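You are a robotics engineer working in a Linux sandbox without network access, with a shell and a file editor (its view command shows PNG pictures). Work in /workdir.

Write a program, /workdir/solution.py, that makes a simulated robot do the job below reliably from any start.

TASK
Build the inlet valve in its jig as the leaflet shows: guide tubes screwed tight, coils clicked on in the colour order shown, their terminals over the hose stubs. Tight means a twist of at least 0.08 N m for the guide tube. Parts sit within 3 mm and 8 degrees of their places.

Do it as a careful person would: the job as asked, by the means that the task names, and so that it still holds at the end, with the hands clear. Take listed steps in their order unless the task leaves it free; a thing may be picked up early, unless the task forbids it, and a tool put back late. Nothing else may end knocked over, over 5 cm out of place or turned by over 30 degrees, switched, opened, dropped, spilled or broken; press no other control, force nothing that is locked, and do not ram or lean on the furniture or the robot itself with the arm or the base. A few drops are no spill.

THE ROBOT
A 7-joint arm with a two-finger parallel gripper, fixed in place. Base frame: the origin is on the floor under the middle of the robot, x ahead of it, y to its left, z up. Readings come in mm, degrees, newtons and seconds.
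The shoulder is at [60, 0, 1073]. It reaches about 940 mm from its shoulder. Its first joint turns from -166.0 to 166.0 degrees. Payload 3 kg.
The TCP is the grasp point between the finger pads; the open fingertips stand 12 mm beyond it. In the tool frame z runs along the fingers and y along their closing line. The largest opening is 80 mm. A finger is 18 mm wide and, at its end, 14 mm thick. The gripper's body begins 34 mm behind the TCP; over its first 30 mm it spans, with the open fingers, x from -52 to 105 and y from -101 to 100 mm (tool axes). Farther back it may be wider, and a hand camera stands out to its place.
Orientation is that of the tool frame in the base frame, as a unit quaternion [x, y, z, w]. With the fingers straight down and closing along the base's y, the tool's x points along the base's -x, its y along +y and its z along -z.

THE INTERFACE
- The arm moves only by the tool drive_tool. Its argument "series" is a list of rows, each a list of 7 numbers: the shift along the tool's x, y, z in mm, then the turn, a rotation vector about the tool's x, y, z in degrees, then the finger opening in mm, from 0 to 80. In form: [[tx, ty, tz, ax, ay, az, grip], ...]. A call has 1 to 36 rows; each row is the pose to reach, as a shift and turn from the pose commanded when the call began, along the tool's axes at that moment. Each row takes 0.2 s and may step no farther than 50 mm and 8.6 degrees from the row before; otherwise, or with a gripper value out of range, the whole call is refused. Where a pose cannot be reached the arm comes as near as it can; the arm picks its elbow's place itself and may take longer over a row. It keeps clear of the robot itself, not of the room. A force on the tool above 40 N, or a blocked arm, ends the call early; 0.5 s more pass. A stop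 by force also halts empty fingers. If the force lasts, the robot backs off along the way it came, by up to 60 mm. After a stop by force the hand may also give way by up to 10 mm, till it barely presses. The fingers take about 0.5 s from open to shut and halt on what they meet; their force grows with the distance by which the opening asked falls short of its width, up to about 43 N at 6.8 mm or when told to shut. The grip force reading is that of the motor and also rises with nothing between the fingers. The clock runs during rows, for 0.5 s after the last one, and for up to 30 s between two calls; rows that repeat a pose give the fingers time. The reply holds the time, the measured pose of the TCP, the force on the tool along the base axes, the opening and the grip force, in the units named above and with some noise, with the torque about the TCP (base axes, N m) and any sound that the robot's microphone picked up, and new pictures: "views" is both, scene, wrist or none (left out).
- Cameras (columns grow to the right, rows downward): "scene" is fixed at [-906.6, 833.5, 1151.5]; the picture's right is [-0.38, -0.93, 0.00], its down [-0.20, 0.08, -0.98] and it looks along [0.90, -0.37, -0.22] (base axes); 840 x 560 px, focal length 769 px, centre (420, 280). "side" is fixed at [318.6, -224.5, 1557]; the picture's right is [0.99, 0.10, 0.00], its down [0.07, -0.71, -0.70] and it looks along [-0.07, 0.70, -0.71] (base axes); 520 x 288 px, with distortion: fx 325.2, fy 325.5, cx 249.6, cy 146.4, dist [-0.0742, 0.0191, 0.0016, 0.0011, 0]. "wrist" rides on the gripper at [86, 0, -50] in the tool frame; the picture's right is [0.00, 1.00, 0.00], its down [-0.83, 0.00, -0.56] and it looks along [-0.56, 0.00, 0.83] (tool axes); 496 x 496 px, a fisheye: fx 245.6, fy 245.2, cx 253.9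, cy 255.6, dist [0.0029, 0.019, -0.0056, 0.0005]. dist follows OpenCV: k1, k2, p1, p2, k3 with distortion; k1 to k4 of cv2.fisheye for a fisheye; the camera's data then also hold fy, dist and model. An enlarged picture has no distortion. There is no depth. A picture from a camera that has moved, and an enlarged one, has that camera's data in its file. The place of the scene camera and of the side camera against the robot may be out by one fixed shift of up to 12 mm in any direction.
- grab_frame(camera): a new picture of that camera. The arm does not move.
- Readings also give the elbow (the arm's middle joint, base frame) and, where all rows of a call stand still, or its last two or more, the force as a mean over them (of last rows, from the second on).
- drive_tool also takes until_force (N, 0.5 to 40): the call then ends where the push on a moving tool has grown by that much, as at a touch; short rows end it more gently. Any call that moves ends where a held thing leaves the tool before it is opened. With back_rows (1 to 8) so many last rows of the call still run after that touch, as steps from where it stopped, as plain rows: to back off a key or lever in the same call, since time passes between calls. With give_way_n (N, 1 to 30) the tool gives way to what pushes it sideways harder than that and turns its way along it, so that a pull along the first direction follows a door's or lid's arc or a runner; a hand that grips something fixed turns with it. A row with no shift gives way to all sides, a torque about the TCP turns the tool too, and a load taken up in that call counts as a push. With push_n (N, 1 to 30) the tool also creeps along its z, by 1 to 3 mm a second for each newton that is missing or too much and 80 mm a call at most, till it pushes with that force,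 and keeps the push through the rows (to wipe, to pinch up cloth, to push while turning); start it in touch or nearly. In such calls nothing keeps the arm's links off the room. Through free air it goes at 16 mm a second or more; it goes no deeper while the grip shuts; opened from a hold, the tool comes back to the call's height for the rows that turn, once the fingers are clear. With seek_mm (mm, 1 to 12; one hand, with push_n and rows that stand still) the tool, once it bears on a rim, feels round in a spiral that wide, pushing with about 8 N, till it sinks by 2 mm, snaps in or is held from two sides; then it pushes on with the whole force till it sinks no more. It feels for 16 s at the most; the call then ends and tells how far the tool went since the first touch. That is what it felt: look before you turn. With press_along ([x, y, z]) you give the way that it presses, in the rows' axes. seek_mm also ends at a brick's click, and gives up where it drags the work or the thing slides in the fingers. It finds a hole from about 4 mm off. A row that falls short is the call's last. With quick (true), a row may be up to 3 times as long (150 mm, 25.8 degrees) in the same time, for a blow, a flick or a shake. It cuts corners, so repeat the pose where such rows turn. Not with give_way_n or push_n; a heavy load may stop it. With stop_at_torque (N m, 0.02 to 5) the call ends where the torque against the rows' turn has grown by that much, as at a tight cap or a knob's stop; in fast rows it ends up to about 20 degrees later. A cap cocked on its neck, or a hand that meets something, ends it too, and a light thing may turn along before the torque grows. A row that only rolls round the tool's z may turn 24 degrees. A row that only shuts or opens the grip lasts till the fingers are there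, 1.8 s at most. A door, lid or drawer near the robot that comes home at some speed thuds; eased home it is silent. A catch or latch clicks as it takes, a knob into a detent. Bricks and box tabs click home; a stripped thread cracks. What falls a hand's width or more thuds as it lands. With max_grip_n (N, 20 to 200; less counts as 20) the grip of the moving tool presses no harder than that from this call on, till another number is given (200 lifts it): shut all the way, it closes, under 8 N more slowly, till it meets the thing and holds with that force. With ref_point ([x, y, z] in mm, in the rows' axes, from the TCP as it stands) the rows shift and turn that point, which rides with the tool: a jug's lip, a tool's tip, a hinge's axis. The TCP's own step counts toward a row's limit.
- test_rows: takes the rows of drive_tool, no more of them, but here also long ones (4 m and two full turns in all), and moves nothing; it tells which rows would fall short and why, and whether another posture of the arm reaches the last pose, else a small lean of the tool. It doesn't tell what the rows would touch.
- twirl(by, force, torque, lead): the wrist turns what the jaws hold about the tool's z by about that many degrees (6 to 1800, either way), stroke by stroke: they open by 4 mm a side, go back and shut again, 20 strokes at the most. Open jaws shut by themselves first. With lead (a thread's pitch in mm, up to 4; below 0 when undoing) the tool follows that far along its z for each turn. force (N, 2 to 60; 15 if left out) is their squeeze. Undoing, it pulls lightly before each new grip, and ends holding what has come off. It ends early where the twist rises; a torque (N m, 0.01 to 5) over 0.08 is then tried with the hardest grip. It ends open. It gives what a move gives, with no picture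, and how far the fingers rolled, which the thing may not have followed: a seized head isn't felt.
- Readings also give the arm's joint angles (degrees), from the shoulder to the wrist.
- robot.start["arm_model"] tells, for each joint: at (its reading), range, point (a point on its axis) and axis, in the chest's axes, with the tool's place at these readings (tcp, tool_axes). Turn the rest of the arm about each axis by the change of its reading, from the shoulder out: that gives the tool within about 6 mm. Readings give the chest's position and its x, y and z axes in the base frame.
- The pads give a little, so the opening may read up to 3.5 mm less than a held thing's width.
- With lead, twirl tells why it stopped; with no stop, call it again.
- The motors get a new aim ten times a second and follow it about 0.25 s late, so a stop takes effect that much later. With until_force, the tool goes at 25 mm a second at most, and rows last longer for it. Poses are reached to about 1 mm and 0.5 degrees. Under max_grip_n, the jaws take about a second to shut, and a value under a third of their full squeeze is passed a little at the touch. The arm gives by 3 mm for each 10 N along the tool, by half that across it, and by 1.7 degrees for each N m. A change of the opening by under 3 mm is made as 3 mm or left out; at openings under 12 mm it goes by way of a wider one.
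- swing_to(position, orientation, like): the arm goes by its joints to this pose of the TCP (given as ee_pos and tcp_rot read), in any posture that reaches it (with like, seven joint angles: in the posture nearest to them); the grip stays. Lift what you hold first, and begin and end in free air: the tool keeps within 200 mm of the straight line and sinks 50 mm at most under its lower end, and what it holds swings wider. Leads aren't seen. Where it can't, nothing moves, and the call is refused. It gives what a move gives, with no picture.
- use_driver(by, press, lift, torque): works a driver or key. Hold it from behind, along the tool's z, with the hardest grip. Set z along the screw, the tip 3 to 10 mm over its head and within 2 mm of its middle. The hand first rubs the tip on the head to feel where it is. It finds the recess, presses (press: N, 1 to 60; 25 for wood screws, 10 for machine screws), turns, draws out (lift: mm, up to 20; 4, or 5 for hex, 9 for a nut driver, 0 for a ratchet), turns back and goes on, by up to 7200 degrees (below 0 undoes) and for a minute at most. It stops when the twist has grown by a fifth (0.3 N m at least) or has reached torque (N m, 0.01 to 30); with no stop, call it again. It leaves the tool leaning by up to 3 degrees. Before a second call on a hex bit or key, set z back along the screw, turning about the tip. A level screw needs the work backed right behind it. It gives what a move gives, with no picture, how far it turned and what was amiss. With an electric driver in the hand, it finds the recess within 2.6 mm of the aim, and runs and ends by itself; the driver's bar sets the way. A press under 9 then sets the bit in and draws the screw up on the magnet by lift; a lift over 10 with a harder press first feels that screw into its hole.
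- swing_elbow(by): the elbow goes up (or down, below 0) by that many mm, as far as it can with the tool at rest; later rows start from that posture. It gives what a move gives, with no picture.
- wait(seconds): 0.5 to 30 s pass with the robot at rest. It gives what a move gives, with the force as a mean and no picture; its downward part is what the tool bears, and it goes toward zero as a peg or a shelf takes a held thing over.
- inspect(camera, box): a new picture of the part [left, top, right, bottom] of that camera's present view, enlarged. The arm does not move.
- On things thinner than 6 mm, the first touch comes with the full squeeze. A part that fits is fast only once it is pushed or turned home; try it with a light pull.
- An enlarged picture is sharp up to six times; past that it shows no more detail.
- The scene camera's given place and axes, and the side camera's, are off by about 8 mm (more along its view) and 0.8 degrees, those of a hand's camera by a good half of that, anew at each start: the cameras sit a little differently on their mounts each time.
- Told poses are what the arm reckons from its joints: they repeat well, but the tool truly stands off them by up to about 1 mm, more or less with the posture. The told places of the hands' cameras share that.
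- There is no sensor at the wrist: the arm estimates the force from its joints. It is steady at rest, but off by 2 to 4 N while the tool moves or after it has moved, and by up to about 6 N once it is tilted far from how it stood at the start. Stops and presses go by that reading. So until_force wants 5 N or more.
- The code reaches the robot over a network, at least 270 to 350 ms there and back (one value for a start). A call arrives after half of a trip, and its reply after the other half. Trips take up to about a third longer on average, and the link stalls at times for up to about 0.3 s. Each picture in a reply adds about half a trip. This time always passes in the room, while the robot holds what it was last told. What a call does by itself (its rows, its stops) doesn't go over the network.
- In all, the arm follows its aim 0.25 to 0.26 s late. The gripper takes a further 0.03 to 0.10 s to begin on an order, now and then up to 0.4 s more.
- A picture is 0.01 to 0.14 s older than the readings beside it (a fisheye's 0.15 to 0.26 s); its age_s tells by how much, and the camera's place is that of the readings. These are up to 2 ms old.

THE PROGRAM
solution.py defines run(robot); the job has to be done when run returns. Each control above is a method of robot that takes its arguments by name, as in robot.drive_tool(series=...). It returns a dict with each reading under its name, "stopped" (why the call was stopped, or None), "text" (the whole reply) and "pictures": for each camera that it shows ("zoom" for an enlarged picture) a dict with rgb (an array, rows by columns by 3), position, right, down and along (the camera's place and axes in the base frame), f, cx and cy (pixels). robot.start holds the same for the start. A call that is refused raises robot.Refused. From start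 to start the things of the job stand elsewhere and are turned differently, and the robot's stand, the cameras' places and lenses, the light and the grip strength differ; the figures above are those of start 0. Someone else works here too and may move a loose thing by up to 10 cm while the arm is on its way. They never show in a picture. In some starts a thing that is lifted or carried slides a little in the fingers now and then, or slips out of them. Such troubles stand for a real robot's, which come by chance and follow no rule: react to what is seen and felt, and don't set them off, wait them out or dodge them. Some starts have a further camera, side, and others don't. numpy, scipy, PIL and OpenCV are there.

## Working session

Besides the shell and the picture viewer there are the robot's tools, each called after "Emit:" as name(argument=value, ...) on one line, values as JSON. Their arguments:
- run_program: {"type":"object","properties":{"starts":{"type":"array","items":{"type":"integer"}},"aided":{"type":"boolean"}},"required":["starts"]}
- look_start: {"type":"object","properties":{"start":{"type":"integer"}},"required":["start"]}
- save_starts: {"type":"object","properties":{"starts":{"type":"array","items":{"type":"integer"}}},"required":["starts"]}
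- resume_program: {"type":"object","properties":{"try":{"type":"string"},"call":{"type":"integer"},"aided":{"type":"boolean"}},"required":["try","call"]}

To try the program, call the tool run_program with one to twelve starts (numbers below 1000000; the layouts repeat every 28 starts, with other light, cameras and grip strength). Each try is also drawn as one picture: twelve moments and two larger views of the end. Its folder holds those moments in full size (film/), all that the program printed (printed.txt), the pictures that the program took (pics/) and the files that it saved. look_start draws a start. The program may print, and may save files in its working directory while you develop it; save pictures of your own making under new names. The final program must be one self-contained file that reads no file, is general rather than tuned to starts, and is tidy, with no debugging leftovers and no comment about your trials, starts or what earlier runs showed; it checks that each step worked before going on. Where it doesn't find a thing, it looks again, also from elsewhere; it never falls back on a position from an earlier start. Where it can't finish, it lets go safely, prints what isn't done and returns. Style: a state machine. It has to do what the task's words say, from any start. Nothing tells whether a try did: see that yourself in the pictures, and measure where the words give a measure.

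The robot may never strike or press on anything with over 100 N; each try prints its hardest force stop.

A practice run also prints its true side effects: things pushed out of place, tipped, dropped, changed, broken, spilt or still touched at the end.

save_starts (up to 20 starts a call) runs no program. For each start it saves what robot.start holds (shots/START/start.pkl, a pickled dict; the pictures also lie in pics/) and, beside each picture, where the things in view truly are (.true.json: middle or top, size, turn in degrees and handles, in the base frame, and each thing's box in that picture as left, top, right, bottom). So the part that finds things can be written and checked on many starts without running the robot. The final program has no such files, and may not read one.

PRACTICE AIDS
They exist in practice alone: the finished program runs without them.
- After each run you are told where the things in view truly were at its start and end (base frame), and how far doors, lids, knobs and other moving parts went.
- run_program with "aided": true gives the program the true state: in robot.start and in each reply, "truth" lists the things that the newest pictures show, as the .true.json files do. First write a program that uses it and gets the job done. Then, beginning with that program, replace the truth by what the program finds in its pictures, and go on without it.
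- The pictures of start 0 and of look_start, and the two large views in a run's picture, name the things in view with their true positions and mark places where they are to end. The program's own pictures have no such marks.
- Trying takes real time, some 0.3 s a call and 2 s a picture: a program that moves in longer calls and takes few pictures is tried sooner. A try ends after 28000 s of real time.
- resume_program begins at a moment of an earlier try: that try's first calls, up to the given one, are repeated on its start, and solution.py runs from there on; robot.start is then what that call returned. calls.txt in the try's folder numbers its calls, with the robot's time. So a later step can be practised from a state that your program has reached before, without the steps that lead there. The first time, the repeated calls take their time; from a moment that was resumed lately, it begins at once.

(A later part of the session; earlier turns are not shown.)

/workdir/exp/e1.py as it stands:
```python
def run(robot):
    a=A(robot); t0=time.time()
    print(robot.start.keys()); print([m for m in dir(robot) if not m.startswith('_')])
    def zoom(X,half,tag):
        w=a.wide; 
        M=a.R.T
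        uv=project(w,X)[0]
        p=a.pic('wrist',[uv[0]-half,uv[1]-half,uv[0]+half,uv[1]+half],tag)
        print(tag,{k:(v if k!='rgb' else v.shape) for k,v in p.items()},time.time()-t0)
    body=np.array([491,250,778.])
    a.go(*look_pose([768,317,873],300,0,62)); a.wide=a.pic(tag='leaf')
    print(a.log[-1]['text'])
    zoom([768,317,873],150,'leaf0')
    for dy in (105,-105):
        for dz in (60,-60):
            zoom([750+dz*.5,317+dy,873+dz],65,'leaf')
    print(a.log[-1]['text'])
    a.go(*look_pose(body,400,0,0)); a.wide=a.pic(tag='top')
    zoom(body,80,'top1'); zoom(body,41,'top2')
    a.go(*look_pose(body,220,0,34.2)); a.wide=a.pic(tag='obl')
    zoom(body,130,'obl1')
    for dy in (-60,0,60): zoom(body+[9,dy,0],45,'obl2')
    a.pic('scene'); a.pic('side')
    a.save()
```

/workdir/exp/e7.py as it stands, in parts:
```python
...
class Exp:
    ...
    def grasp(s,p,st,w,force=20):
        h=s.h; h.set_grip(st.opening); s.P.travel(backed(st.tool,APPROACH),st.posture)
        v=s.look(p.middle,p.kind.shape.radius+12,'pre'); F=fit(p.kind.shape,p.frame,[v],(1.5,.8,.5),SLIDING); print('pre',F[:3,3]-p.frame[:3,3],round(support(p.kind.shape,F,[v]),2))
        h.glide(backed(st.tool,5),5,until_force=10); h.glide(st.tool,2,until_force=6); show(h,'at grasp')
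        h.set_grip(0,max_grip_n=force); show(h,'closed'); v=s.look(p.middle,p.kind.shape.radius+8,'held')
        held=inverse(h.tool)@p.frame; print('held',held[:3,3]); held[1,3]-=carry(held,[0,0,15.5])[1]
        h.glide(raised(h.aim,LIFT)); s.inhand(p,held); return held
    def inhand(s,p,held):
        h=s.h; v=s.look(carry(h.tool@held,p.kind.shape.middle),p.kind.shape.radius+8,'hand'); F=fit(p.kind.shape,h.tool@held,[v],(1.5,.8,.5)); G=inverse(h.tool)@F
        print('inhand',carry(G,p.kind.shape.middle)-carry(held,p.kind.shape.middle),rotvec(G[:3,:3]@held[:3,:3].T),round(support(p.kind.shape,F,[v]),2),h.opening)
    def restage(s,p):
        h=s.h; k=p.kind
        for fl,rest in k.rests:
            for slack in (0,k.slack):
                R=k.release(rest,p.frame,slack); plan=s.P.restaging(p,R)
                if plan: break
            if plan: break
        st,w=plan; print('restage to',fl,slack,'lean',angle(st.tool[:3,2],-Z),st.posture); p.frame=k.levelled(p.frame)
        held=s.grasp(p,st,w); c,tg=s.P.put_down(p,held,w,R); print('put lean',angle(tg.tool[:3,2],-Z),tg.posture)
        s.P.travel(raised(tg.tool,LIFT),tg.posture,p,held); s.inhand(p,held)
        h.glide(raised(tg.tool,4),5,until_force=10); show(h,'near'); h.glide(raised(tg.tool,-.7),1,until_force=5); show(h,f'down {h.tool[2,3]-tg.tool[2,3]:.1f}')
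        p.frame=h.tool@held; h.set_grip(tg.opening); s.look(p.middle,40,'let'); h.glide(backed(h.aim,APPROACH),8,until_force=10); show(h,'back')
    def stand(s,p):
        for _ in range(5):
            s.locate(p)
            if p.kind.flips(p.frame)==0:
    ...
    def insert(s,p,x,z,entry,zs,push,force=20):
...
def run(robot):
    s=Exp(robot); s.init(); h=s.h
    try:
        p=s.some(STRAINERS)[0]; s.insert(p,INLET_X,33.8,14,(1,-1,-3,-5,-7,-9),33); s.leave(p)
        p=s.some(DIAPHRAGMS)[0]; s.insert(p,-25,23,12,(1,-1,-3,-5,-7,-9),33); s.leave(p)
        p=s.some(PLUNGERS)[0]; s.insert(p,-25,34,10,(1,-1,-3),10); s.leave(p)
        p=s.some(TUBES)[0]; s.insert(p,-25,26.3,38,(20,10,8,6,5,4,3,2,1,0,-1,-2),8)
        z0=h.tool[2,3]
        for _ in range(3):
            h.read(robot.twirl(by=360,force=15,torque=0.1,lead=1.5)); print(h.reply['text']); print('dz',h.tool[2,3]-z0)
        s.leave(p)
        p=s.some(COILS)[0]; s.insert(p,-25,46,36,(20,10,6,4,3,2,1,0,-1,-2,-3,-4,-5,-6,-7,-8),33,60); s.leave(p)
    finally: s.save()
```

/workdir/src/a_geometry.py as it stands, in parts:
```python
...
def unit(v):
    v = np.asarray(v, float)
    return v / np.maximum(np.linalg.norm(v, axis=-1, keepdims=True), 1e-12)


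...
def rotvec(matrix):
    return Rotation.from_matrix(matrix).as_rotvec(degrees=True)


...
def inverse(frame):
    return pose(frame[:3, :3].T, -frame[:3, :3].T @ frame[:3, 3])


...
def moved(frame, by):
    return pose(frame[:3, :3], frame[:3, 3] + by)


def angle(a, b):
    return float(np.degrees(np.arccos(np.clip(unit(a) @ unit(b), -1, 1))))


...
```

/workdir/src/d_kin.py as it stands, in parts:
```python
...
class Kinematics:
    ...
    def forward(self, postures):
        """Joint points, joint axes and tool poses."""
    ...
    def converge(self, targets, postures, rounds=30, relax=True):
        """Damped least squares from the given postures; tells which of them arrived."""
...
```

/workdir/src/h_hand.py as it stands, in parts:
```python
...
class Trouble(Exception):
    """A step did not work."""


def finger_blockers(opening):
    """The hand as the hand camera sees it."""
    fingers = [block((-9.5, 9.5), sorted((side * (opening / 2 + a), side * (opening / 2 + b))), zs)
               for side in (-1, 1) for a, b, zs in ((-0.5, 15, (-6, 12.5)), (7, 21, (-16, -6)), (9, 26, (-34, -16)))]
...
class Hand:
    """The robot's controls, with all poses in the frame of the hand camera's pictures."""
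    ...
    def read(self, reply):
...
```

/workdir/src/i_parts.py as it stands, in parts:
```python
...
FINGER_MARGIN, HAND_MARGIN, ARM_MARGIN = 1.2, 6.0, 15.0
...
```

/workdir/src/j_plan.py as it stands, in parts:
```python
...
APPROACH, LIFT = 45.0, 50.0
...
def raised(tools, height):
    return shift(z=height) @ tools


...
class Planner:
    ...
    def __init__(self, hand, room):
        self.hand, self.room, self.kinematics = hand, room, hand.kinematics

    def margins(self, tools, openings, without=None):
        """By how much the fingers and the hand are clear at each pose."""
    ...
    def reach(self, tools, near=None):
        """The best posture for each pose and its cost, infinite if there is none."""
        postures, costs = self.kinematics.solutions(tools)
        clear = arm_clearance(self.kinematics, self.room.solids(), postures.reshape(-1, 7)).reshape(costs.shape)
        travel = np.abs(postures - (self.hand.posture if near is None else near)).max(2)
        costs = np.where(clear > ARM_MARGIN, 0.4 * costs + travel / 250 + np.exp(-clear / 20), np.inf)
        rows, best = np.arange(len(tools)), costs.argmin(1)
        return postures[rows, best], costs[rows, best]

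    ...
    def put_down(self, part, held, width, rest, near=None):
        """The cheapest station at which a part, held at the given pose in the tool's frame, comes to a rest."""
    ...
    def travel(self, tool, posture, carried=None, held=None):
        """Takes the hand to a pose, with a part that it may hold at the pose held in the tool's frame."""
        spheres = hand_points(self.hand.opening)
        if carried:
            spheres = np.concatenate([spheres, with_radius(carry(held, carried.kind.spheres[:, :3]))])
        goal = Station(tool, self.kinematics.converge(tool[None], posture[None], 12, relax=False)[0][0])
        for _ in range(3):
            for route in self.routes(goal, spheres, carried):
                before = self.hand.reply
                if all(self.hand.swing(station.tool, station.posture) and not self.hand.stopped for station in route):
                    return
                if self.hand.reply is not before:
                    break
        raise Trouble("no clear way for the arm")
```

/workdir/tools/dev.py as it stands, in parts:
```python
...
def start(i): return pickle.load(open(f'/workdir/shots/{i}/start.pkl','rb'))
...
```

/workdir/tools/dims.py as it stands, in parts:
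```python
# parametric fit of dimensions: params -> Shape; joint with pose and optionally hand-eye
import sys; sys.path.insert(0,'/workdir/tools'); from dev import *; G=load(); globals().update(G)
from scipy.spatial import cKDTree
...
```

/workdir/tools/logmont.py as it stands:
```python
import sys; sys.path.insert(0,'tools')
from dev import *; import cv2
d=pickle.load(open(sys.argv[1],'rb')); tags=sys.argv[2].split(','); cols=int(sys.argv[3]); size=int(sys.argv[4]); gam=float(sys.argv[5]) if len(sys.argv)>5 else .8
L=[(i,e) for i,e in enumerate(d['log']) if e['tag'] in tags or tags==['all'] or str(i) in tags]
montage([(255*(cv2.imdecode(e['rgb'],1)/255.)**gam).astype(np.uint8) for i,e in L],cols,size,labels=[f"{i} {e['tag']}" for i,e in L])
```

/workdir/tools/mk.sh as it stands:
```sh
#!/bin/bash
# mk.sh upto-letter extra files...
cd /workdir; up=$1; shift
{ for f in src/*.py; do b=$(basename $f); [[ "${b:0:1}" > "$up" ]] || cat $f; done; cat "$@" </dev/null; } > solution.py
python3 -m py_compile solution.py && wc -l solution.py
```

View /workdir/tmp/a.png

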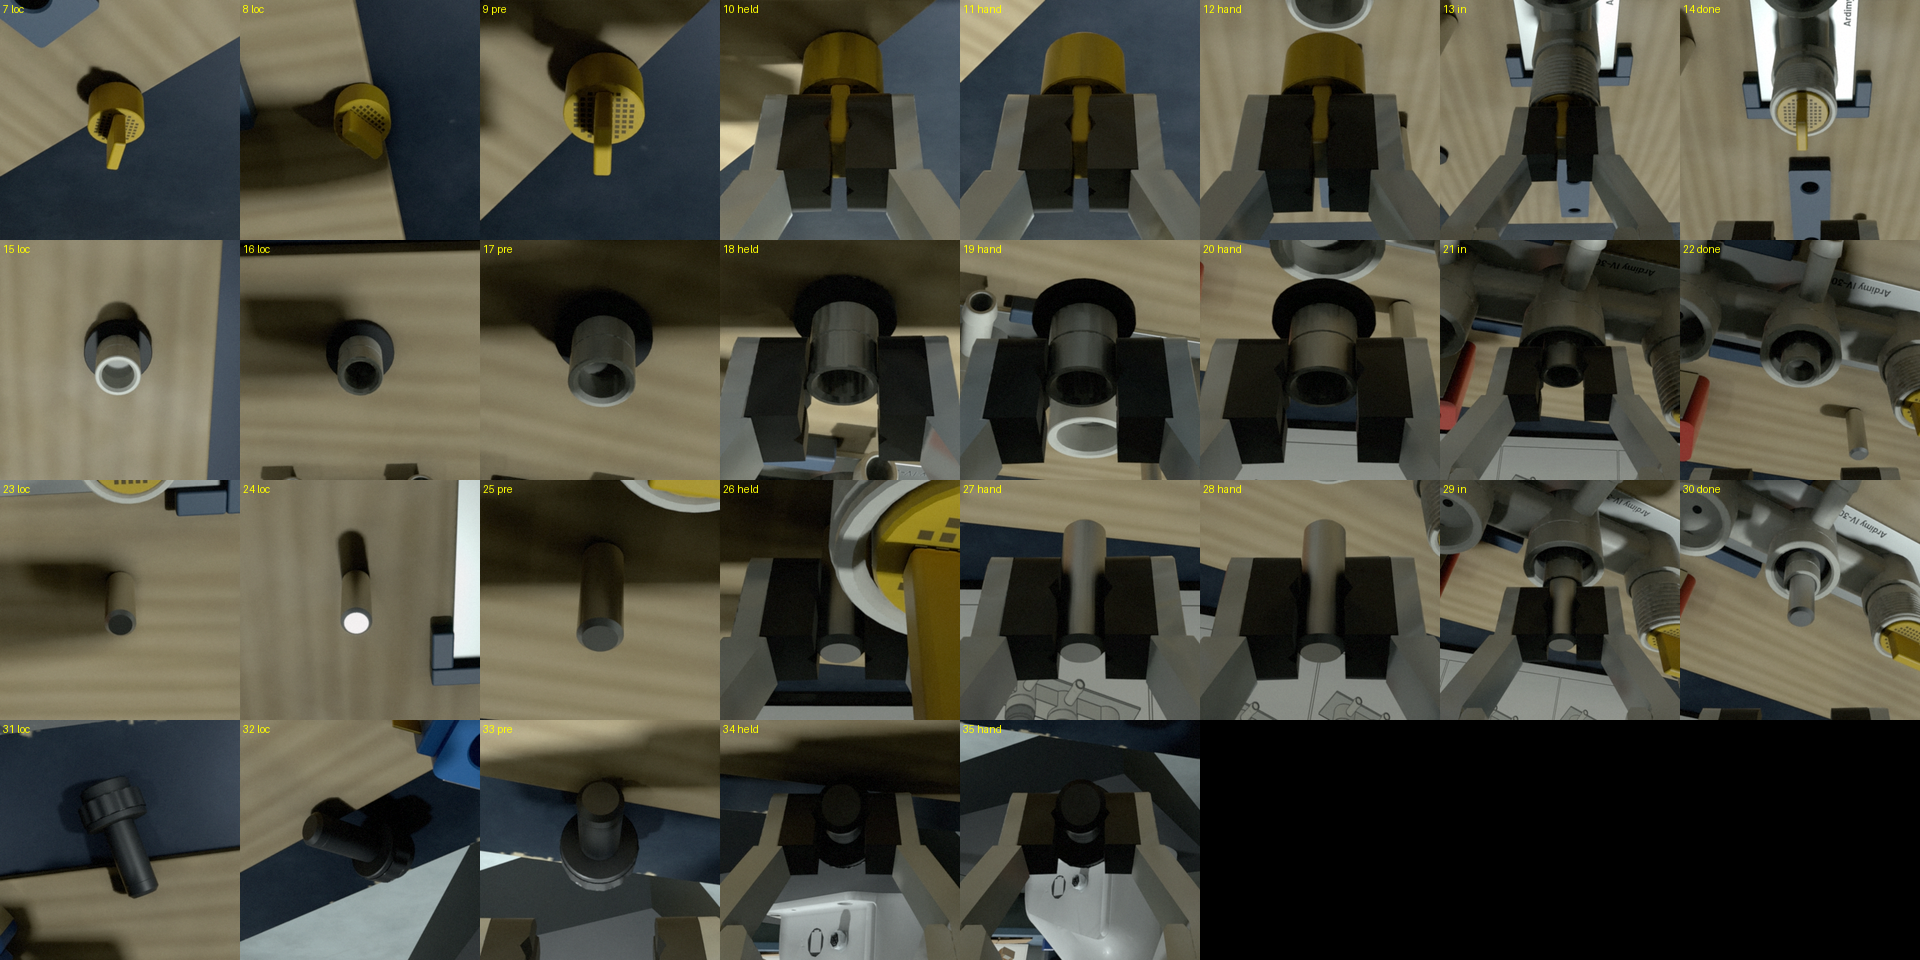

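View /workdir/runs/010_start28/film.png

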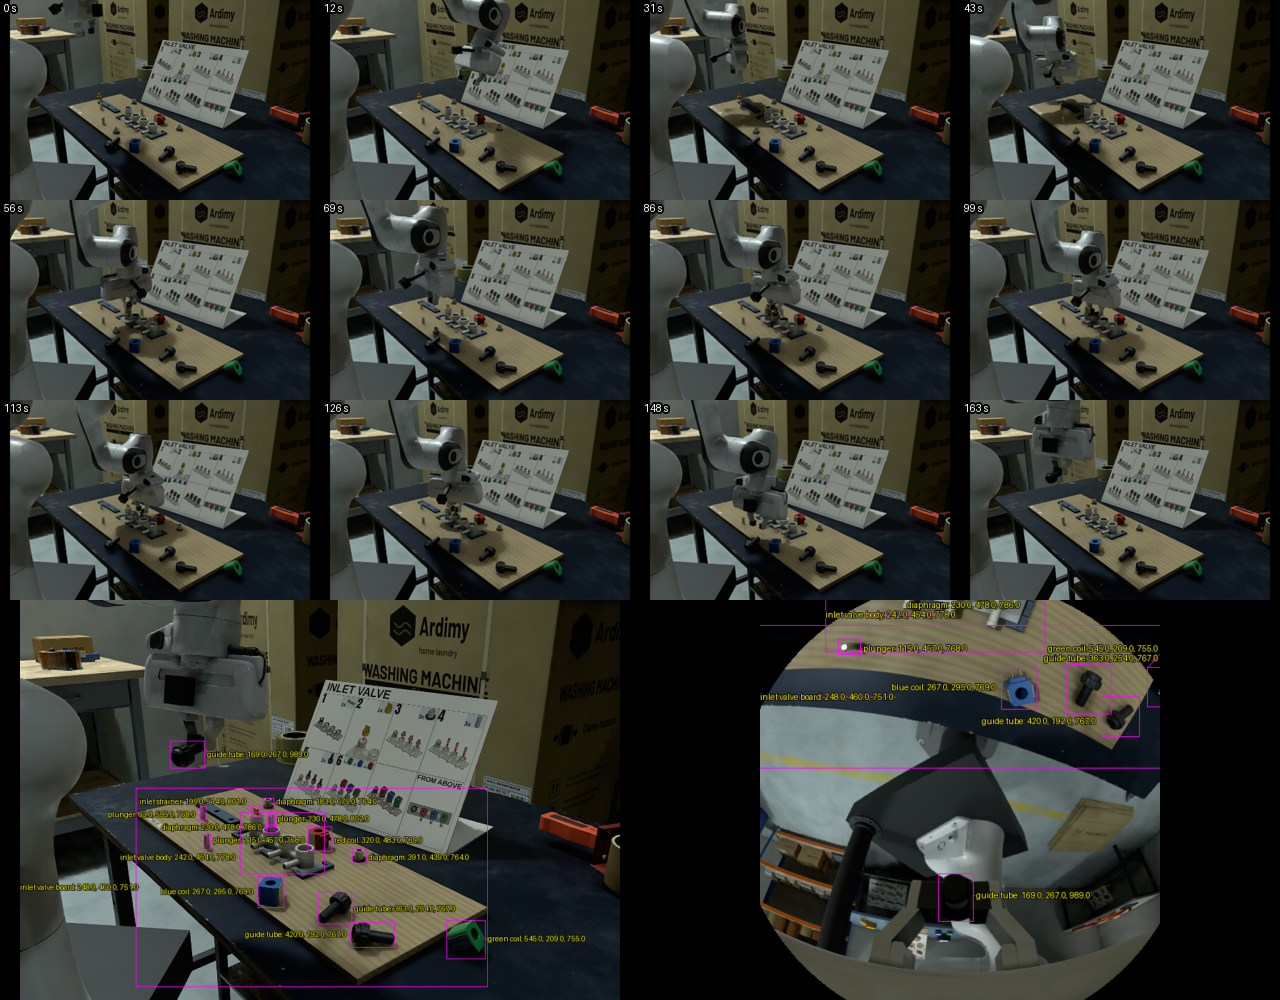

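```bash
cd /workdir && cat > exp/e8.py <<'E'

def run(robot):
    h=Hand(robot); K=h.kinematics
    q=np.array([101.97,22.99,-7.76,148.02,-80.37,63.96,-10.49]); T=K.forward(q)[2][0]; print(T, h.posture)
    for dz,out in ((50,0),(100,0),(50,40),(50,80),(150,80)):
        TT=moved(raised(T,dz),out*unit((T[:3,3]-K.shoulder)*[1,1,0])); qq=K.converge(TT[None],q[None],12,relax=False)[0][0]
        d=inverse(h.tool)@TT
        try:
            r=robot.test_rows(series=[[*d[:3,3].tolist(),*rotvec(d[:3,:3]).tolist(),0.]]); print('TEST',r['text'])
        except robot.Refused as e: print('test refused',e)
        try:
            h.read(robot.swing_to(position=TT[:3,3].tolist(),orientation=Rotation.from_matrix(TT[:3,:3]).as_quat().tolist(),like=qq.tolist())); print('OK',dz,out,qq,h.posture); break
        except robot.Refused as e: print('refused',dz,out,qq,e)
E
tools/mk.sh k exp/common.py exp/e8.py
```

```text
1388 solution.py
```

Emit:
resume_program(try="010_start28", call=109, aided=true)

```text
start 28: the program crashed; ended at 161 s after 0 calls; force stops 0; side effects: valve guide1 is still touched; picture: runs/011_start28/film.png
truly, at the start (base frame, mm): diaphragm middle [391.0, 439.0, 764.0], turned 43.0 degrees; plunger middle [63.0, 595.0, 768.0], turned -82.0 degrees; diaphragm middle [178.0, 395.0, 764.0], turned -111.0 degrees; plunger middle [240.0, 552.0, 768.0], turned -30.0 degrees; diaphragm middle [183.0, 675.0, 764.0], turned 22.0 degrees; plunger middle [115.0, 457.0, 768.0], turned -166.0 degrees; inlet strainer middle [15.0, 715.0, 767.0], turned -97.0 degrees; guide tube middle [420.0, 194.0, 767.0], turned 8.0 degrees; red coil middle [320.0, 483.0, 769.0], turned 46.0 degrees; guide tube middle [189.0, 317.0, 759.0], turned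 -124.0 degrees; blue coil middle [267.0, 294.0, 769.0], turned 170.0 degrees; guide tube middle [361.0, 255.0, 767.0], turned -124.0 degrees; green coil middle [545.0, 209.0, 755.0], turned 59.0 degrees; inlet valve body middle [241.0, 453.0, 778.0], turned -45.0 degrees; inlet valve board middle [247.0, 460.0, 751.0], turned -45.0 degrees
truly, at the end (base frame, mm): diaphragm middle [391.0, 439.0, 764.0], turned 43.0 degrees; plunger middle [63.0, 595.0, 768.0], turned -82.0 degrees; diaphragm middle [230.0, 478.0, 786.0], turned -110.0 degrees; plunger middle [230.0, 478.0, 802.0], turned -9.0 degrees; diaphragm middle [183.0, 675.0, 764.0], turned 22.0 degrees; plunger middle [115.0, 457.0, 768.0], turned -166.0 degrees; inlet strainer middle [195.0, 514.0, 801.0], turned -46.0 degrees; guide tube middle [420.0, 192.0, 767.0], turned -22.0 degrees; red coil middle [320.0, 483.0, 769.0], turned 46.0 degrees; guide tube middle [169.0, 267.0, 989.0], turned -146.0 degrees; blue coil middle [267.0, 295.0, 769.0], turned 170.0 degrees; guide tube middle [363.0, 254.0, 767.0], turned -92.0 degrees; green coil middle [545.0, 209.0, 755.0], turned 59.0 degrees; inlet valve body middle [242.0, 454.0, 778.0], turned -45.0 degrees; inlet valve board middle [248.0, 460.0, 751.0], turned -45.0 degrees
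truly, parts that move: first clear tape length turns from 0 (shut) to 140 (open) degrees: -0 at the start, -0 to -0 on the way, -0 at the end
Traceback (most recent call last):
  File "solution.py", line 1378, in run
    h=Hand(robot); K=h.kinematics
  File "solution.py", line 790, in __init__
    self.lens = View(robot.start["pictures"]["wrist"])
                     ~~~~~~~~~~~~~~~~~~~~~~~^^^^^^^^^
KeyError: 'wrist'
```

```bash
cd /workdir && python3 - <<'E'
s=open('exp/e8.py').read()
s=s.replace("    h=Hand(robot); K","""    print(robot.start.keys())
    robot.start['pictures']=robot.grab_frame(camera='wrist')['pictures']
    h=Hand(robot); K""")
open('exp/e8.py','w').write(s)
E
tools/mk.sh k exp/common.py exp/e8.py
```

```text
1390 solution.py
```

Emit:
resume_program(try="010_start28", call=109, aided=true)

```text
start 28: the program ran to its end; ended at 168 s after 7 calls; force stops 0; side effects: valve guide1 is still touched; picture: runs/012_start28/film.png
truly, at the start (base frame, mm): diaphragm middle [391.0, 439.0, 764.0], turned 43.0 degrees; plunger middle [63.0, 595.0, 768.0], turned -82.0 degrees; diaphragm middle [178.0, 395.0, 764.0], turned -111.0 degrees; plunger middle [240.0, 552.0, 768.0], turned -30.0 degrees; diaphragm middle [183.0, 675.0, 764.0], turned 22.0 degrees; plunger middle [115.0, 457.0, 768.0], turned -166.0 degrees; inlet strainer middle [15.0, 715.0, 767.0], turned -97.0 degrees; guide tube middle [420.0, 194.0, 767.0], turned 8.0 degrees; red coil middle [320.0, 483.0, 769.0], turned 46.0 degrees; guide tube middle [189.0, 317.0, 759.0], turned -124.0 degrees; blue coil middle [267.0, 294.0, 769.0], turned 170.0 degrees; guide tube middle [361.0, 255.0, 767.0], turned -124.0 degrees; green coil middle [545.0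, 209.0, 755.0], turned 59.0 degrees; inlet valve body middle [241.0, 453.0, 778.0], turned -45.0 degrees; inlet valve board middle [247.0, 460.0, 751.0], turned -45.0 degrees
truly, at the end (base frame, mm): diaphragm middle [391.0, 439.0, 764.0], turned 43.0 degrees; plunger middle [63.0, 595.0, 768.0], turned -82.0 degrees; diaphragm middle [230.0, 478.0, 786.0], turned -110.0 degrees; plunger middle [230.0, 478.0, 802.0], turned -9.0 degrees; diaphragm middle [183.0, 675.0, 764.0], turned 22.0 degrees; plunger middle [115.0, 457.0, 768.0], turned -166.0 degrees; inlet strainer middle [195.0, 514.0, 801.0], turned -46.0 degrees; guide tube middle [420.0, 192.0, 767.0], turned -22.0 degrees; red coil middle [320.0, 483.0, 769.0], turned 46.0 degrees; guide tube middle [212.0, 394.0, 833.0], turned 174.0 degrees; blue coil middle [267.0, 295.0, 769.0], turned 170.0 degrees; guide tube middle [363.0, 254.0, 767.0], turned -92.0 degrees; green coil middle [545.0, 209.0, 755.0], turned 59.0 degrees; inlet valve body middle [242.0, 454.0, 778.0], turned -45.0 degrees; inlet valve board middle [248.0, 460.0, 751.0], turned -45.0 degrees; inlet valve leaflet middle [430.0, 688.0, 873.0], turned -36.0 degrees
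dict_keys(['stopped', 'text', 't', 'ee_pos', 'tcp_rot', 'ft_force', 'torque', 'opening', 'grip_force', 'joint angles', 'elbow', 'chest position', 'chest axes', 'truth', 'pictures', 'arm_model'])
[[  0.41  -0.     0.91 190.24]
 [ -0.    -1.    -0.   356.18]
 [  0.91   0.    -0.41 802.68]
 [  0.     0.     0.     1.  ]] [  65.6  -32.3    1.2  158.8    1.8   64.4 -175.4]
TEST every row is in reach
refused 50 0 [102.23  12.93  -7.96 151.84 -78.26  66.23 -16.93] it found no way there; nothing moved
TEST every row is in reach
refused 100 0 [102.63   2.99  -8.05 154.59 -75.86  69.11 -24.09] it found no way there; nothing moved
TEST every row is in reach
OK 50 40 [100.82  16.49  -9.05 145.82 -79.07  65.32 -19.87] [ 98.1  16.1  -6.5 146.  -79.7  65.6 -19.7]
```

```bash
cd /workdir && python3 - <<'E'
s=open('src/j_plan.py').read()
s=s.replace('''        self.hand, self.room, self.kinematics = hand, room, hand.kinematics
''','''        self.hand, self.room, self.kinematics = hand, room, hand.kinematics
        self.shunned = []
''')
s=s.replace('''        costs = np.where(clear > ARM_MARGIN, 0.4 * costs + travel / 250 + np.exp(-clear / 20), np.inf)
''','''        folded = np.maximum(postures[..., 3] - 135, 0) / 15 * (0.3 + np.abs(np.sin(np.radians(postures[..., 4]))))
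        costs = np.where(clear > ARM_MARGIN, 0.4 * costs + travel / 250 + np.exp(-clear / 20) + folded, np.inf)
        for posture in self.shunned:
            costs[(np.abs(postures - posture) < [12, 20, 30, 8, 30, 25, 40]).all(2)] = np.inf
''')
s=s.replace('''                if self.hand.reply is not before:
                    break
        raise Trouble("no clear way for the arm")
''','''                if self.hand.reply is not before:
                    break
            else:
                break
        self.shunned.append(goal.posture)
        raise NoWay("the arm finds no clear way")
''').replace("        for _ in range(3):\n            for route","        for _ in range(2):\n            for route")
open('src/j_plan.py','w').write(s)
s=open('src/h_hand.py').read()
s=s.replace('''    """A step did not work."""
''','''    """A step did not work."""


class NoWay(Trouble):
    """The arm did not get to a pose; another one may do."""
''')
open('src/h_hand.py','w').write(s)
s=open('exp/e7.py').read()
s=s.replace("""        held=s.grasp(p,st,w); c,tg=s.P.put_down(p,held,w,R); print('put lean',angle(tg.tool[:3,2],-Z),tg.posture)
        s.P.travel(raised(tg.tool,LIFT),tg.posture,p,held); s.inhand(p,held)
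""","""        held=s.grasp(p,st,w)
        while True:
            c,tg=s.P.put_down(p,held,w,R); print('put lean',angle(tg.tool[:3,2],-Z),tg.posture)
            try: s.P.travel(raised(tg.tool,LIFT),tg.posture,p,held); break
            except NoWay: print('no way')
        s.inhand(p,held)
""").replace("(1,-1,-3,-5,-7,-9),33)","(1,-2),33)")
open('exp/e7.py','w').write(s)
E
tools/mk.sh k exp/common.py exp/e7.py
```

```text
1474 solution.py
```

Emit:
run_program(starts=[28], aided=true)

```text
start 28: the program ran to its end; ended at 344 s after 179 calls; force stops 0; side effects: none; picture: runs/013_start28/film.png
truly, at the start (base frame, mm): diaphragm middle [391.0, 439.0, 764.0], turned 43.0 degrees; plunger middle [63.0, 595.0, 768.0], turned -82.0 degrees; diaphragm middle [178.0, 395.0, 764.0], turned -111.0 degrees; plunger middle [240.0, 552.0, 768.0], turned -30.0 degrees; diaphragm middle [183.0, 675.0, 764.0], turned 22.0 degrees; plunger middle [115.0, 457.0, 768.0], turned -166.0 degrees; inlet strainer middle [15.0, 715.0, 767.0], turned -97.0 degrees; guide tube middle [420.0, 194.0, 767.0], turned 8.0 degrees; red coil middle [320.0, 483.0, 769.0], turned 46.0 degrees; guide tube middle [189.0, 317.0, 759.0], turned -124.0 degrees; blue coil middle [267.0, 294.0, 769.0], turned 170.0 degrees; guide tube middle [361.0, 255.0, 767.0], turned -124.0 degrees; green coil middle [545.0, 209.0, 755.0], turned 59.0 degrees; inlet valve body middle [241.0, 453.0, 778.0], turned -45.0 degrees; inlet valve board middle [247.0, 460.0, 751.0], turned -45.0 degrees
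truly, at the end (base frame, mm): diaphragm middle [391.0, 439.0, 764.0], turned 43.0 degrees; plunger middle [63.0, 595.0, 768.0], turned -82.0 degrees; diaphragm middle [230.0, 477.0, 786.0], turned -128.0 degrees; plunger middle [230.0, 477.0, 802.0], turned -38.0 degrees; diaphragm middle [183.0, 675.0, 764.0], turned 22.0 degrees; plunger middle [115.0, 457.0, 768.0], turned -166.0 degrees; inlet strainer middle [194.0, 512.0, 801.0], turned -44.0 degrees; guide tube middle [420.0, 192.0, 767.0], turned -22.0 degrees; red coil middle [225.0, 472.0, 816.0], turned -45.0 degrees; guide tube middle [230.0, 477.0, 808.0], turned 175.0 degrees; blue coil middle [267.0, 295.0, 769.0], turned 170.0 degrees; guide tube middle [363.0, 254.0, 767.0], turned -92.0 degrees; green coil middle [545.0, 209.0, 755.0], turned 59.0 degrees; inlet valve body middle [241.0, 453.0, 778.0], turned -45.0 degrees; inlet valve board middle [248.0, 460.0, 751.0], turned -45.0 degrees; inlet valve leaflet middle [430.0, 688.0, 873.0], turned -36.0 degrees
truly, parts that move: first clear tape length turns from 0 (shut) to 140 (open) degrees: -0 at the start, -0 to -0 on the way, -0 at the end
46.8, 21.0, 21.5, 135.2, -17.8, 26.5, -28.9]
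elbow: [165.0, 156.1, 1340.0]
chest position: [-0.0, -0.0, 1073.0]
chest axes: [[1.0, 0.0, 0.0], [0.0, 1.0, 0.0], [0.0, 0.0, 1.0]]
fingers rolled: 323.0
strokes: 5
stopped: the twist at the wrist rose to the torque asked for
dz -4.128146950675841
open: t=284.1 F=[ 2.6 -0.1  0.6] T=[-0.07, 0.33, -0.15] open=23.8 gf=0.1 stop=None {}
located coil [34.03 68.11 15.21] tilt 0.0 z0 -0.29 sup 0.63 0.7 s
pre [0.09 0.09 0.  ] 0.55
at grasp: t=299.5 F=[-0.2 -0.2  2.2] T=[-0.04, -0.08, -0.08] open=46.8 gf=0.1 stop=None {}
closed: t=300.8 F=[-0.9 -0.3  2.1] T=[-0.06, -0.14, -0.07] open=32.0 gf=39.6 stop=None {}
held [ 0.24  0.13 29.25]
inhand [-1.46  0.08  0.5 ] [ 0.13 -0.1   0.49] 0.71 32.0
margin 5.488651947894941
inhand [-1.63  0.16  0.68] [ 0.14 -0.07 -0.04] 0.69 32.0
above: t=313.8 F=[ 0.7 -0.1  1.6] T=[-0.12, 0.15, -0.17] open=32.0 gf=40.5 stop=None {}
z=20 is 20.35: t=317.0 F=[ 2.1 -0.7  0.4] T=[0.07, 0.3, -0.02] open=32.0 gf=39.7 stop=None {}
z=10 is 10.45: t=319.4 F=[ 0.6 -0.9  1.5] T=[0.1, 0.16, -0.16] open=32.0 gf=40.2 stop=None {}
z=6 is 6.05: t=321.0 F=[0.3 0.2 2.4] T=[-0.03, 0.01, -0.12] open=32.0 gf=39.7 stop=None {}
z=4 is 4.55: t=322.6 F=[ 1.  -0.2  2.5] T=[0.06, 0.12, -0.14] open=32.0 gf=39.7 stop=None {}
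z=3 is 3.25: t=324.0 F=[1.  0.  2.6] T=[-0.01, 0.14, -0.15] open=32.0 gf=40.0 stop=None {}
z=2 is 1.95: t=325.4 F=[1.  0.  2.5] T=[-0.04, 0.12, -0.23] open=32.0 gf=39.9 stop=None {}
z=1 is 1.05: t=326.8 F=[1.1 0.3 3.1] T=[-0.12, 0.14, -0.21] open=32.0 gf=39.6 stop=None {}
z=0 is 0.95: t=328.2 F=[ 1.2 -0.2  5.5] T=[-0.11, 0.16, -0.21] open=32.0 gf=40.5 stop=None {}
z=-1 is 0.95: t=329.6 F=[ 0.5 -1.3  7.8] T=[-0.11, 0.13, -0.21] open=32.0 gf=40.0 stop=None {}
z=-2 is 0.85: t=331.0 F=[ 0.4 -2.1 10.1] T=[-0.14, 0.15, -0.21] open=32.0 gf=40.0 stop=None {}
z=-3 is 0.85: t=332.4 F=[-0.1 -2.8 12.7] T=[-0.18, 0.13, -0.22] open=32.0 gf=39.6 stop=None {}
z=-4 is 0.75: t=333.7 F=[-0.6 -3.9 14.9] T=[-0.19, 0.13, -0.21] open=32.0 gf=40.3 stop=None {}
z=-5 is 0.75: t=335.1 F=[-0.5 -3.7 14.9] T=[-0.18, 0.13, -0.22] open=32.0 gf=39.7 stop=None {}
z=-6 is 0.75: t=336.5 F=[-0.9 -4.5 17.2] T=[-0.22, 0.14, -0.21] open=32.0 gf=40.5 stop=None {}
z=-7 is 0.75: t=337.9 F=[-1.  -5.3 19.6] T=[-0.25, 0.15, -0.22] open=32.0 gf=39.9 stop=None {}
z=-8 is -0.25: t=339.3 F=[-1.4 -6.5 21.8] T=[-0.3, 0.24, -0.21] open=32.0 gf=39.9 stop=None {'heard': 'snap'}
open: t=342.0 F=[0.9 0.4 3. ] T=[-0.23, 0.13, -0.19] open=36.0 gf=0.0 stop=None {}
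```

```bash
cd /workdir && cut -c1-360 runs/013_start28/printed.txt | grep -v "^chest\|^elbow\|^joint\|^tcp" | sed -n '/located guide/,$p'
```

```text
located guide tube [  60.18 -142.88    4.67] tilt 77.7 z0 -1.14 sup 0.47 1.0 s
restage to 0 0 lean 11.661316219255538 [  66.81   15.58    0.63  153.93    3.53   22.11 -175.98]
pre [-0.91  0.17  0.  ] 0.55
at grasp: t=141.0 F=[1.8 0.9 1.6] T=[-0.19, 0.23, -0.19] open=28.2 gf=0.0 stop=None {}
closed: t=142.6 F=[2.2 0.8 1.4] T=[-0.18, 0.27, -0.2] open=14.2 gf=20.2 stop=None {}
held [-39.99   0.1   27.52]
inhand [ 0.14 -0.18 -0.  ] [-6.18 -0.24  2.9 ] 0.61 14.2
put lean 65.98417373883561 [104.24  29.88  -7.1  133.49 -55.34  71.76 -17.21]
inhand [ 1.29 -0.22 -0.63] [-5.67 -0.97  4.05] 0.67 14.2
near: t=157.3 F=[ 0.2  0.7 -0.1] T=[0.03, -0.02, -0.12] open=14.2 gf=19.9 stop=None {}
down -0.0: t=159.1 F=[0.2 1.2 1.4] T=[-0.11, -0.09, -0.16] open=14.2 gf=19.5 stop=None {}
back: t=163.4 F=[ 1.8  0.7 -2.3] T=[-0.29, -0.04, -0.04] open=28.2 gf=0.1 stop=None {}
located guide tube [  -1.53 -108.11   26.91] tilt 0.0 z0 -0.29 sup 0.65 0.3 s
pre [0.27 0.09 0.  ] 0.57
at grasp: t=179.6 F=[0.6 1.6 5.3] T=[-0.44, 0.06, 0.03] open=28.2 gf=0.2 stop=None {}
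closed: t=181.2 F=[0.8 1.4 5.3] T=[-0.42, 0.07, 0.04] open=14.5 gf=19.7 stop=None {}
held [-0.01  0.16 42.06]
inhand [-0.19  0.09  0.47] [ 0.36 -0.67 -0.22] 0.6 14.5
margin 2.3819627183566814
inhand [-0.45  0.16  0.52] [ 0.12 -0.83  1.52] 0.62 14.5
above: t=189.0 F=[1.7 0.4 2.5] T=[-0.19, 0.27, -0.02] open=14.5 gf=20.4 stop=None {}
z=20 is 20.47: t=192.4 F=[0.5 0.3 2.7] T=[-0.1, 0.12, -0.11] open=14.5 gf=20.0 stop=None {}
z=10 is 9.97: t=194.6 F=[ 1.9 -1.   2.3] T=[0.02, 0.27, -0.14] open=14.5 gf=20.1 stop=None {}
z=8 is 8.47: t=196.2 F=[ 1.7 -1.2  1.6] T=[0.01, 0.3, -0.13] open=14.5 gf=20.0 stop=None {}
z=6 is 6.17: t=197.8 F=[ 1.4 -0.8  1.9] T=[-0.07, 0.28, -0.09] open=14.5 gf=20.1 stop=None {}
z=5 is 5.17: t=199.1 F=[ 1.2 -0.9  2.3] T=[-0.06, 0.24, -0.17] open=14.5 gf=20.5 stop=None {}
z=4 is 5.17: t=200.5 F=[ 0.7 -1.4  4.9] T=[-0.07, 0.22, -0.16] open=14.5 gf=20.3 stop=None {}
z=3 is 5.17: t=201.9 F=[ 0.8 -2.1  7.4] T=[-0.11, 0.27, -0.17] open=14.5 gf=20.5 stop=None {}
z=2 is 5.17: t=203.3 F=[ 0.5 -3.1  9.6] T=[-0.1, 0.29, -0.17] open=14.5 gf=20.0 stop=None {}
t: 222.2
ee_pos: [231.3, 478.4, 825.6]
ft_force: [1.5, 0.2, 0.7]
mean force: [1.27, 0.78, 0.61]
torque: [-0.09, 0.32, -0.11]
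opening: 24.5
grip_force: 0.1
fingers rolled: 360.0
strokes: 3
dz -1.5281469506758185
t: 249.1
ee_pos: [230.8, 477.9, 824.0]
ft_force: [0.9, -1.2, 1.4]
mean force: [1.04, -1.13, 1.21]
torque: [-0.07, 0.15, -0.06]
opening: 24.5
grip_force: 0.2
fingers rolled: 360.0
strokes: 4
dz -3.1281469506758413
t: 283.1
ee_pos: [230.7, 476.6, 823.0]
ft_force: [2.6, 0.0, 0.8]
mean force: [2.64, -0.14, 0.83]
torque: [-0.06, 0.34, -0.15]
opening: 23.8
grip_force: 0.0
fingers rolled: 323.0
strokes: 5
stopped: the twist at the wrist rose to the torque asked for
dz -4.128146950675841
open: t=284.1 F=[ 2.6 -0.1  0.6] T=[-0.07, 0.33, -0.15] open=23.8 gf=0.1 stop=None {}
located coil [34.03 68.11 15.21] tilt 0.0 z0 -0.29 sup 0.63 0.7 s
pre [0.09 0.09 0.  ] 0.55
at grasp: t=299.5 F=[-0.2 -0.2  2.2] T=[-0.04, -0.08, -0.08] open=46.8 gf=0.1 stop=None {}
closed: t=300.8 F=[-0.9 -0.3  2.1] T=[-0.06, -0.14, -0.07] open=32.0 gf=39.6 stop=None {}
held [ 0.24  0.13 29.25]
inhand [-1.46  0.08  0.5 ] [ 0.13 -0.1   0.49] 0.71 32.0
margin 5.488651947894941
inhand [-1.63  0.16  0.68] [ 0.14 -0.07 -0.04] 0.69 32.0
above: t=313.8 F=[ 0.7 -0.1  1.6] T=[-0.12, 0.15, -0.17] open=32.0 gf=40.5 stop=None {}
z=20 is 20.35: t=317.0 F=[ 2.1 -0.7  0.4] T=[0.07, 0.3, -0.02] open=32.0 gf=39.7 stop=None {}
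z=10 is 10.45: t=319.4 F=[ 0.6 -0.9  1.5] T=[0.1, 0.16, -0.16] open=32.0 gf=40.2 stop=None {}
z=6 is 6.05: t=321.0 F=[0.3 0.2 2.4] T=[-0.03, 0.01, -0.12] open=32.0 gf=39.7 stop=None {}
z=4 is 4.55: t=322.6 F=[ 1.  -0.2  2.5] T=[0.06, 0.12, -0.14] open=32.0 gf=39.7 stop=None {}
z=3 is 3.25: t=324.0 F=[1.  0.  2.6] T=[-0.01, 0.14, -0.15] open=32.0 gf=40.0 stop=None {}
z=2 is 1.95: t=325.4 F=[1.  0.  2.5] T=[-0.04, 0.12, -0.23] open=32.0 gf=39.9 stop=None {}
z=1 is 1.05: t=326.8 F=[1.1 0.3 3.1] T=[-0.12, 0.14, -0.21] open=32.0 gf=39.6 stop=None {}
z=0 is 0.95: t=328.2 F=[ 1.2 -0.2  5.5] T=[-0.11, 0.16, -0.21] open=32.0 gf=40.5 stop=None {}
z=-1 is 0.95: t=329.6 F=[ 0.5 -1.3  7.8] T=[-0.11, 0.13, -0.21] open=32.0 gf=40.0 stop=None {}
z=-2 is 0.85: t=331.0 F=[ 0.4 -2.1 10.1] T=[-0.14, 0.15, -0.21] open=32.0 gf=40.0 stop=None {}
z=-3 is 0.85: t=332.4 F=[-0.1 -2.8 12.7] T=[-0.18, 0.13, -0.22] open=32.0 gf=39.6 stop=None {}
z=-4 is 0.75: t=333.7 F=[-0.6 -3.9 14.9] T=[-0.19, 0.13, -0.21] open=32.0 gf=40.3 stop=None {}
z=-5 is 0.75: t=335.1 F=[-0.5 -3.7 14.9] T=[-0.18, 0.13, -0.22] open=32.0 gf=39.7 stop=None {}
z=-6 is 0.75: t=336.5 F=[-0.9 -4.5 17.2] T=[-0.22, 0.14, -0.21] open=32.0 gf=40.5 stop=None {}
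z=-7 is 0.75: t=337.9 F=[-1.  -5.3 19.6] T=[-0.25, 0.15, -0.22] open=32.0 gf=39.9 stop=None {}
z=-8 is -0.25: t=339.3 F=[-1.4 -6.5 21.8] T=[-0.3, 0.24, -0.21] open=32.0 gf=39.9 stop=None {'heard': 'snap'}
open: t=342.0 F=[0.9 0.4 3. ] T=[-0.23, 0.13, -0.19] open=36.0 gf=0.0 stop=None {}
```

```bash
cd /workdir && python3 tools/logmont.py runs/013_start28/log.pkl $(seq -s, 31 60) 7 280 0.6; python3 - <<'E'
import sys; sys.path.insert(0,'/workdir/tools')
from dev import *
s=open('/workdir/runs/013_start28/printed.txt').read()
i=s.index('t: 283.1'); print(s[i:i+700])
E
```

```text
t: 283.1
ee_pos: [230.7, 476.6, 823.0]
tcp_rot: [0.829, -0.56, 0.003, 0.002]
ft_force: [2.6, 0.0, 0.8]
mean force: [2.64, -0.14, 0.83]
torque: [-0.06, 0.34, -0.15]
opening: 23.8
grip_force: 0.0
joint angles: [46.8, 21.0, 21.5, 135.2, -17.8, 26.5, -28.9]
elbow: [165.0, 156.1, 1340.0]
chest position: [-0.0, -0.0, 1073.0]
chest axes: [[1.0, 0.0, 0.0], [0.0, 1.0, 0.0], [0.0, 0.0, 1.0]]
fingers rolled: 323.0
strokes: 5
stopped: the twist at the wrist rose to the torque asked for
dz -4.128146950675841
open: t=284.1 F=[ 2.6 -0.1  0.6] T=[-0.07, 0.33, -0.15] open=23.8 gf=0.1 stop=None {}
located coil [34.03 68.11 15.21] tilt 0.0 z0 -0.29 sup 0.63 0.7 s
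pre [0.09 0.09 0.  ] 0.55
at grasp: t=299.5 F=[
```

View /workdir/tmp/a.png

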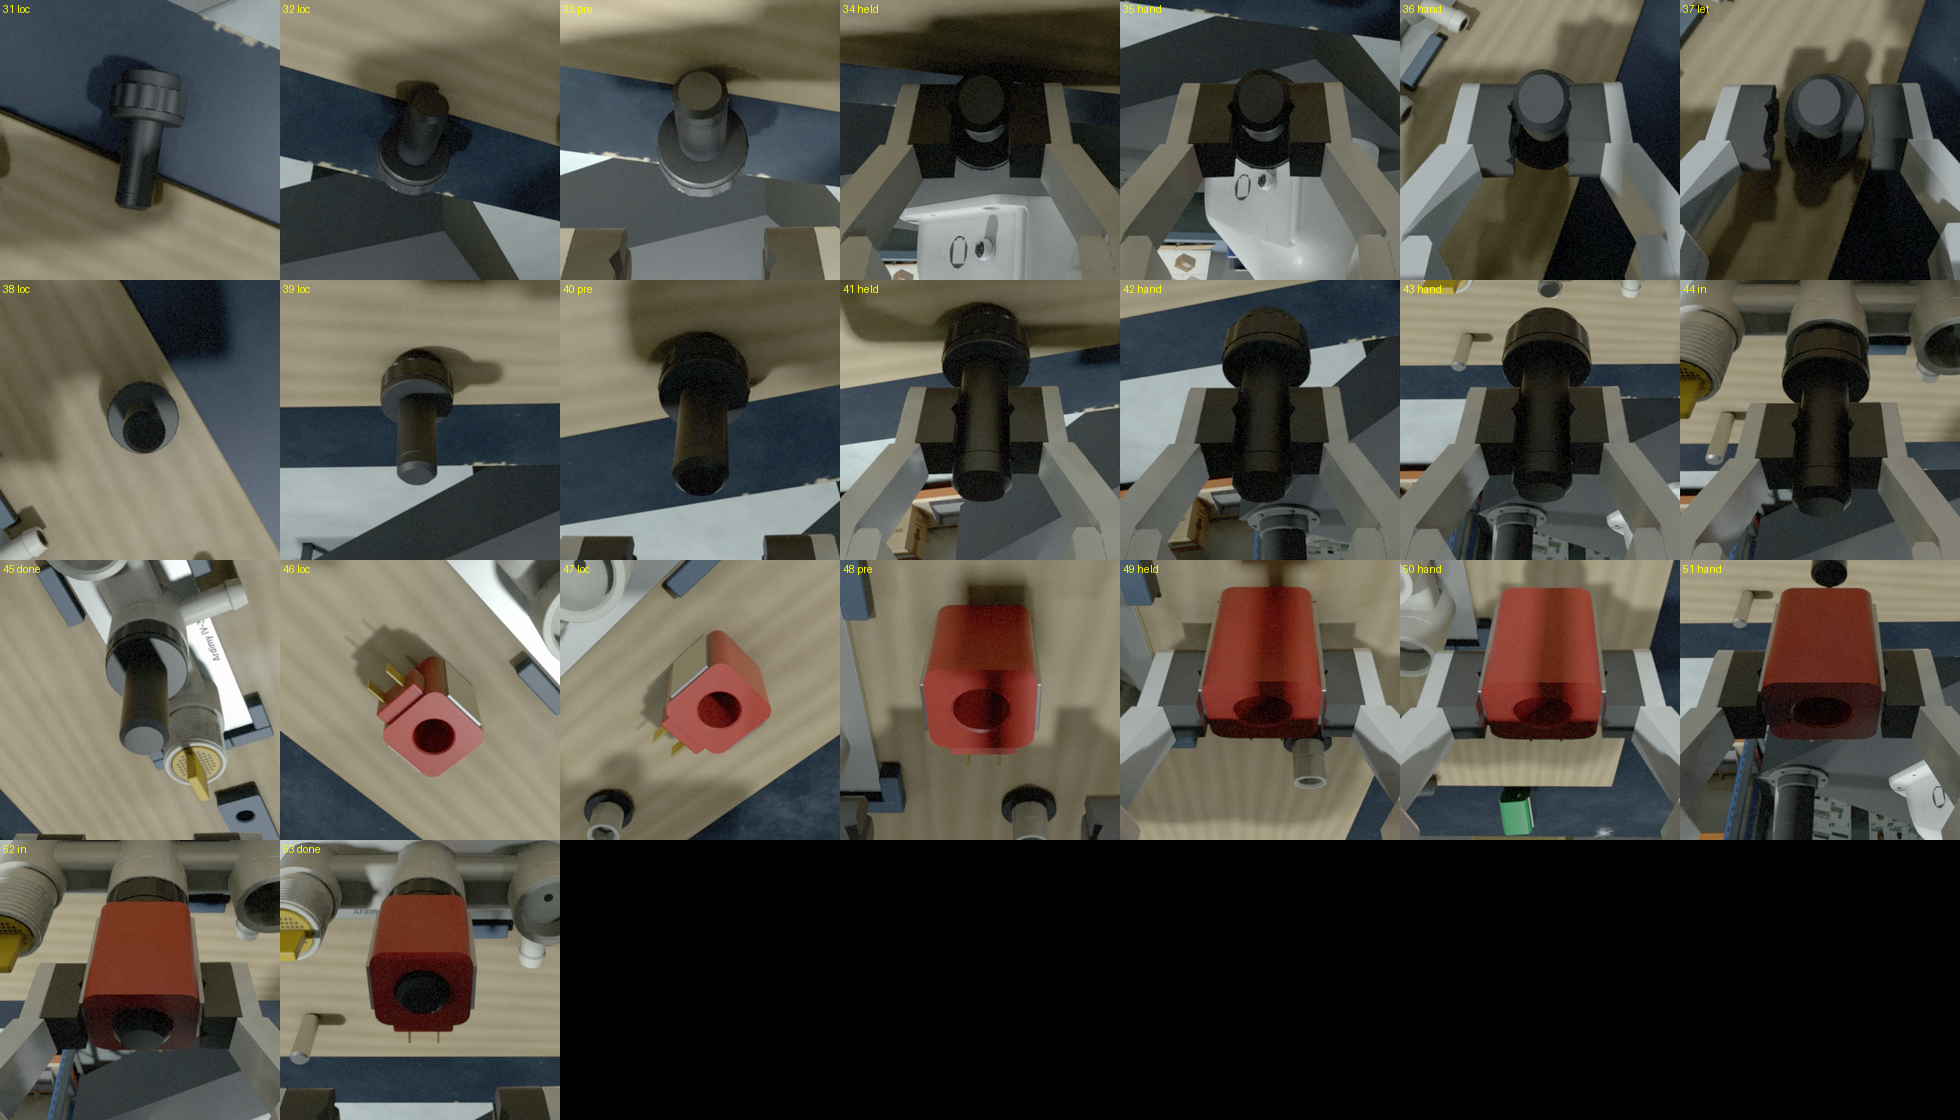

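```bash
cd /workdir && grep -n twirl runs/013_start28/calls.txt; cat > exp/e8.py <<'E'

def run(robot):
    robot.start['pictures']=robot.grab_frame(camera='wrist')['pictures']
    h=Hand(robot)
    def yaw():
        th=robot.grab_frame(camera='scene')['truth']
        if isinstance(th,dict): th=[t for v in th.values() for t in (v['things'] if isinstance(v,dict) else v)]
        return [(t['name'][:8],t['yaw'],t['centre']) for t in th if np.hypot(t['centre'][0]-235,t['centre'][1]-465)<20]
    print(yaw())
    for tq in (0.1,0.13,0.16,0.2,0.25,0.3,0.4,0.5):
        r=h.read(robot.twirl(by=90,force=15,torque=tq,lead=1.5)); print(tq,r['t'],r.get('fingers rolled'),r.get('strokes'),r['stopped'],r.get('heard'),yaw())
        if r.get('heard'): break
E
tools/mk.sh k exp/common.py exp/e8.py
```

```text
135:135 222.2 s twirl
136:136 249.1 s twirl
137:137 283.1 s twirl
1398 solution.py
```

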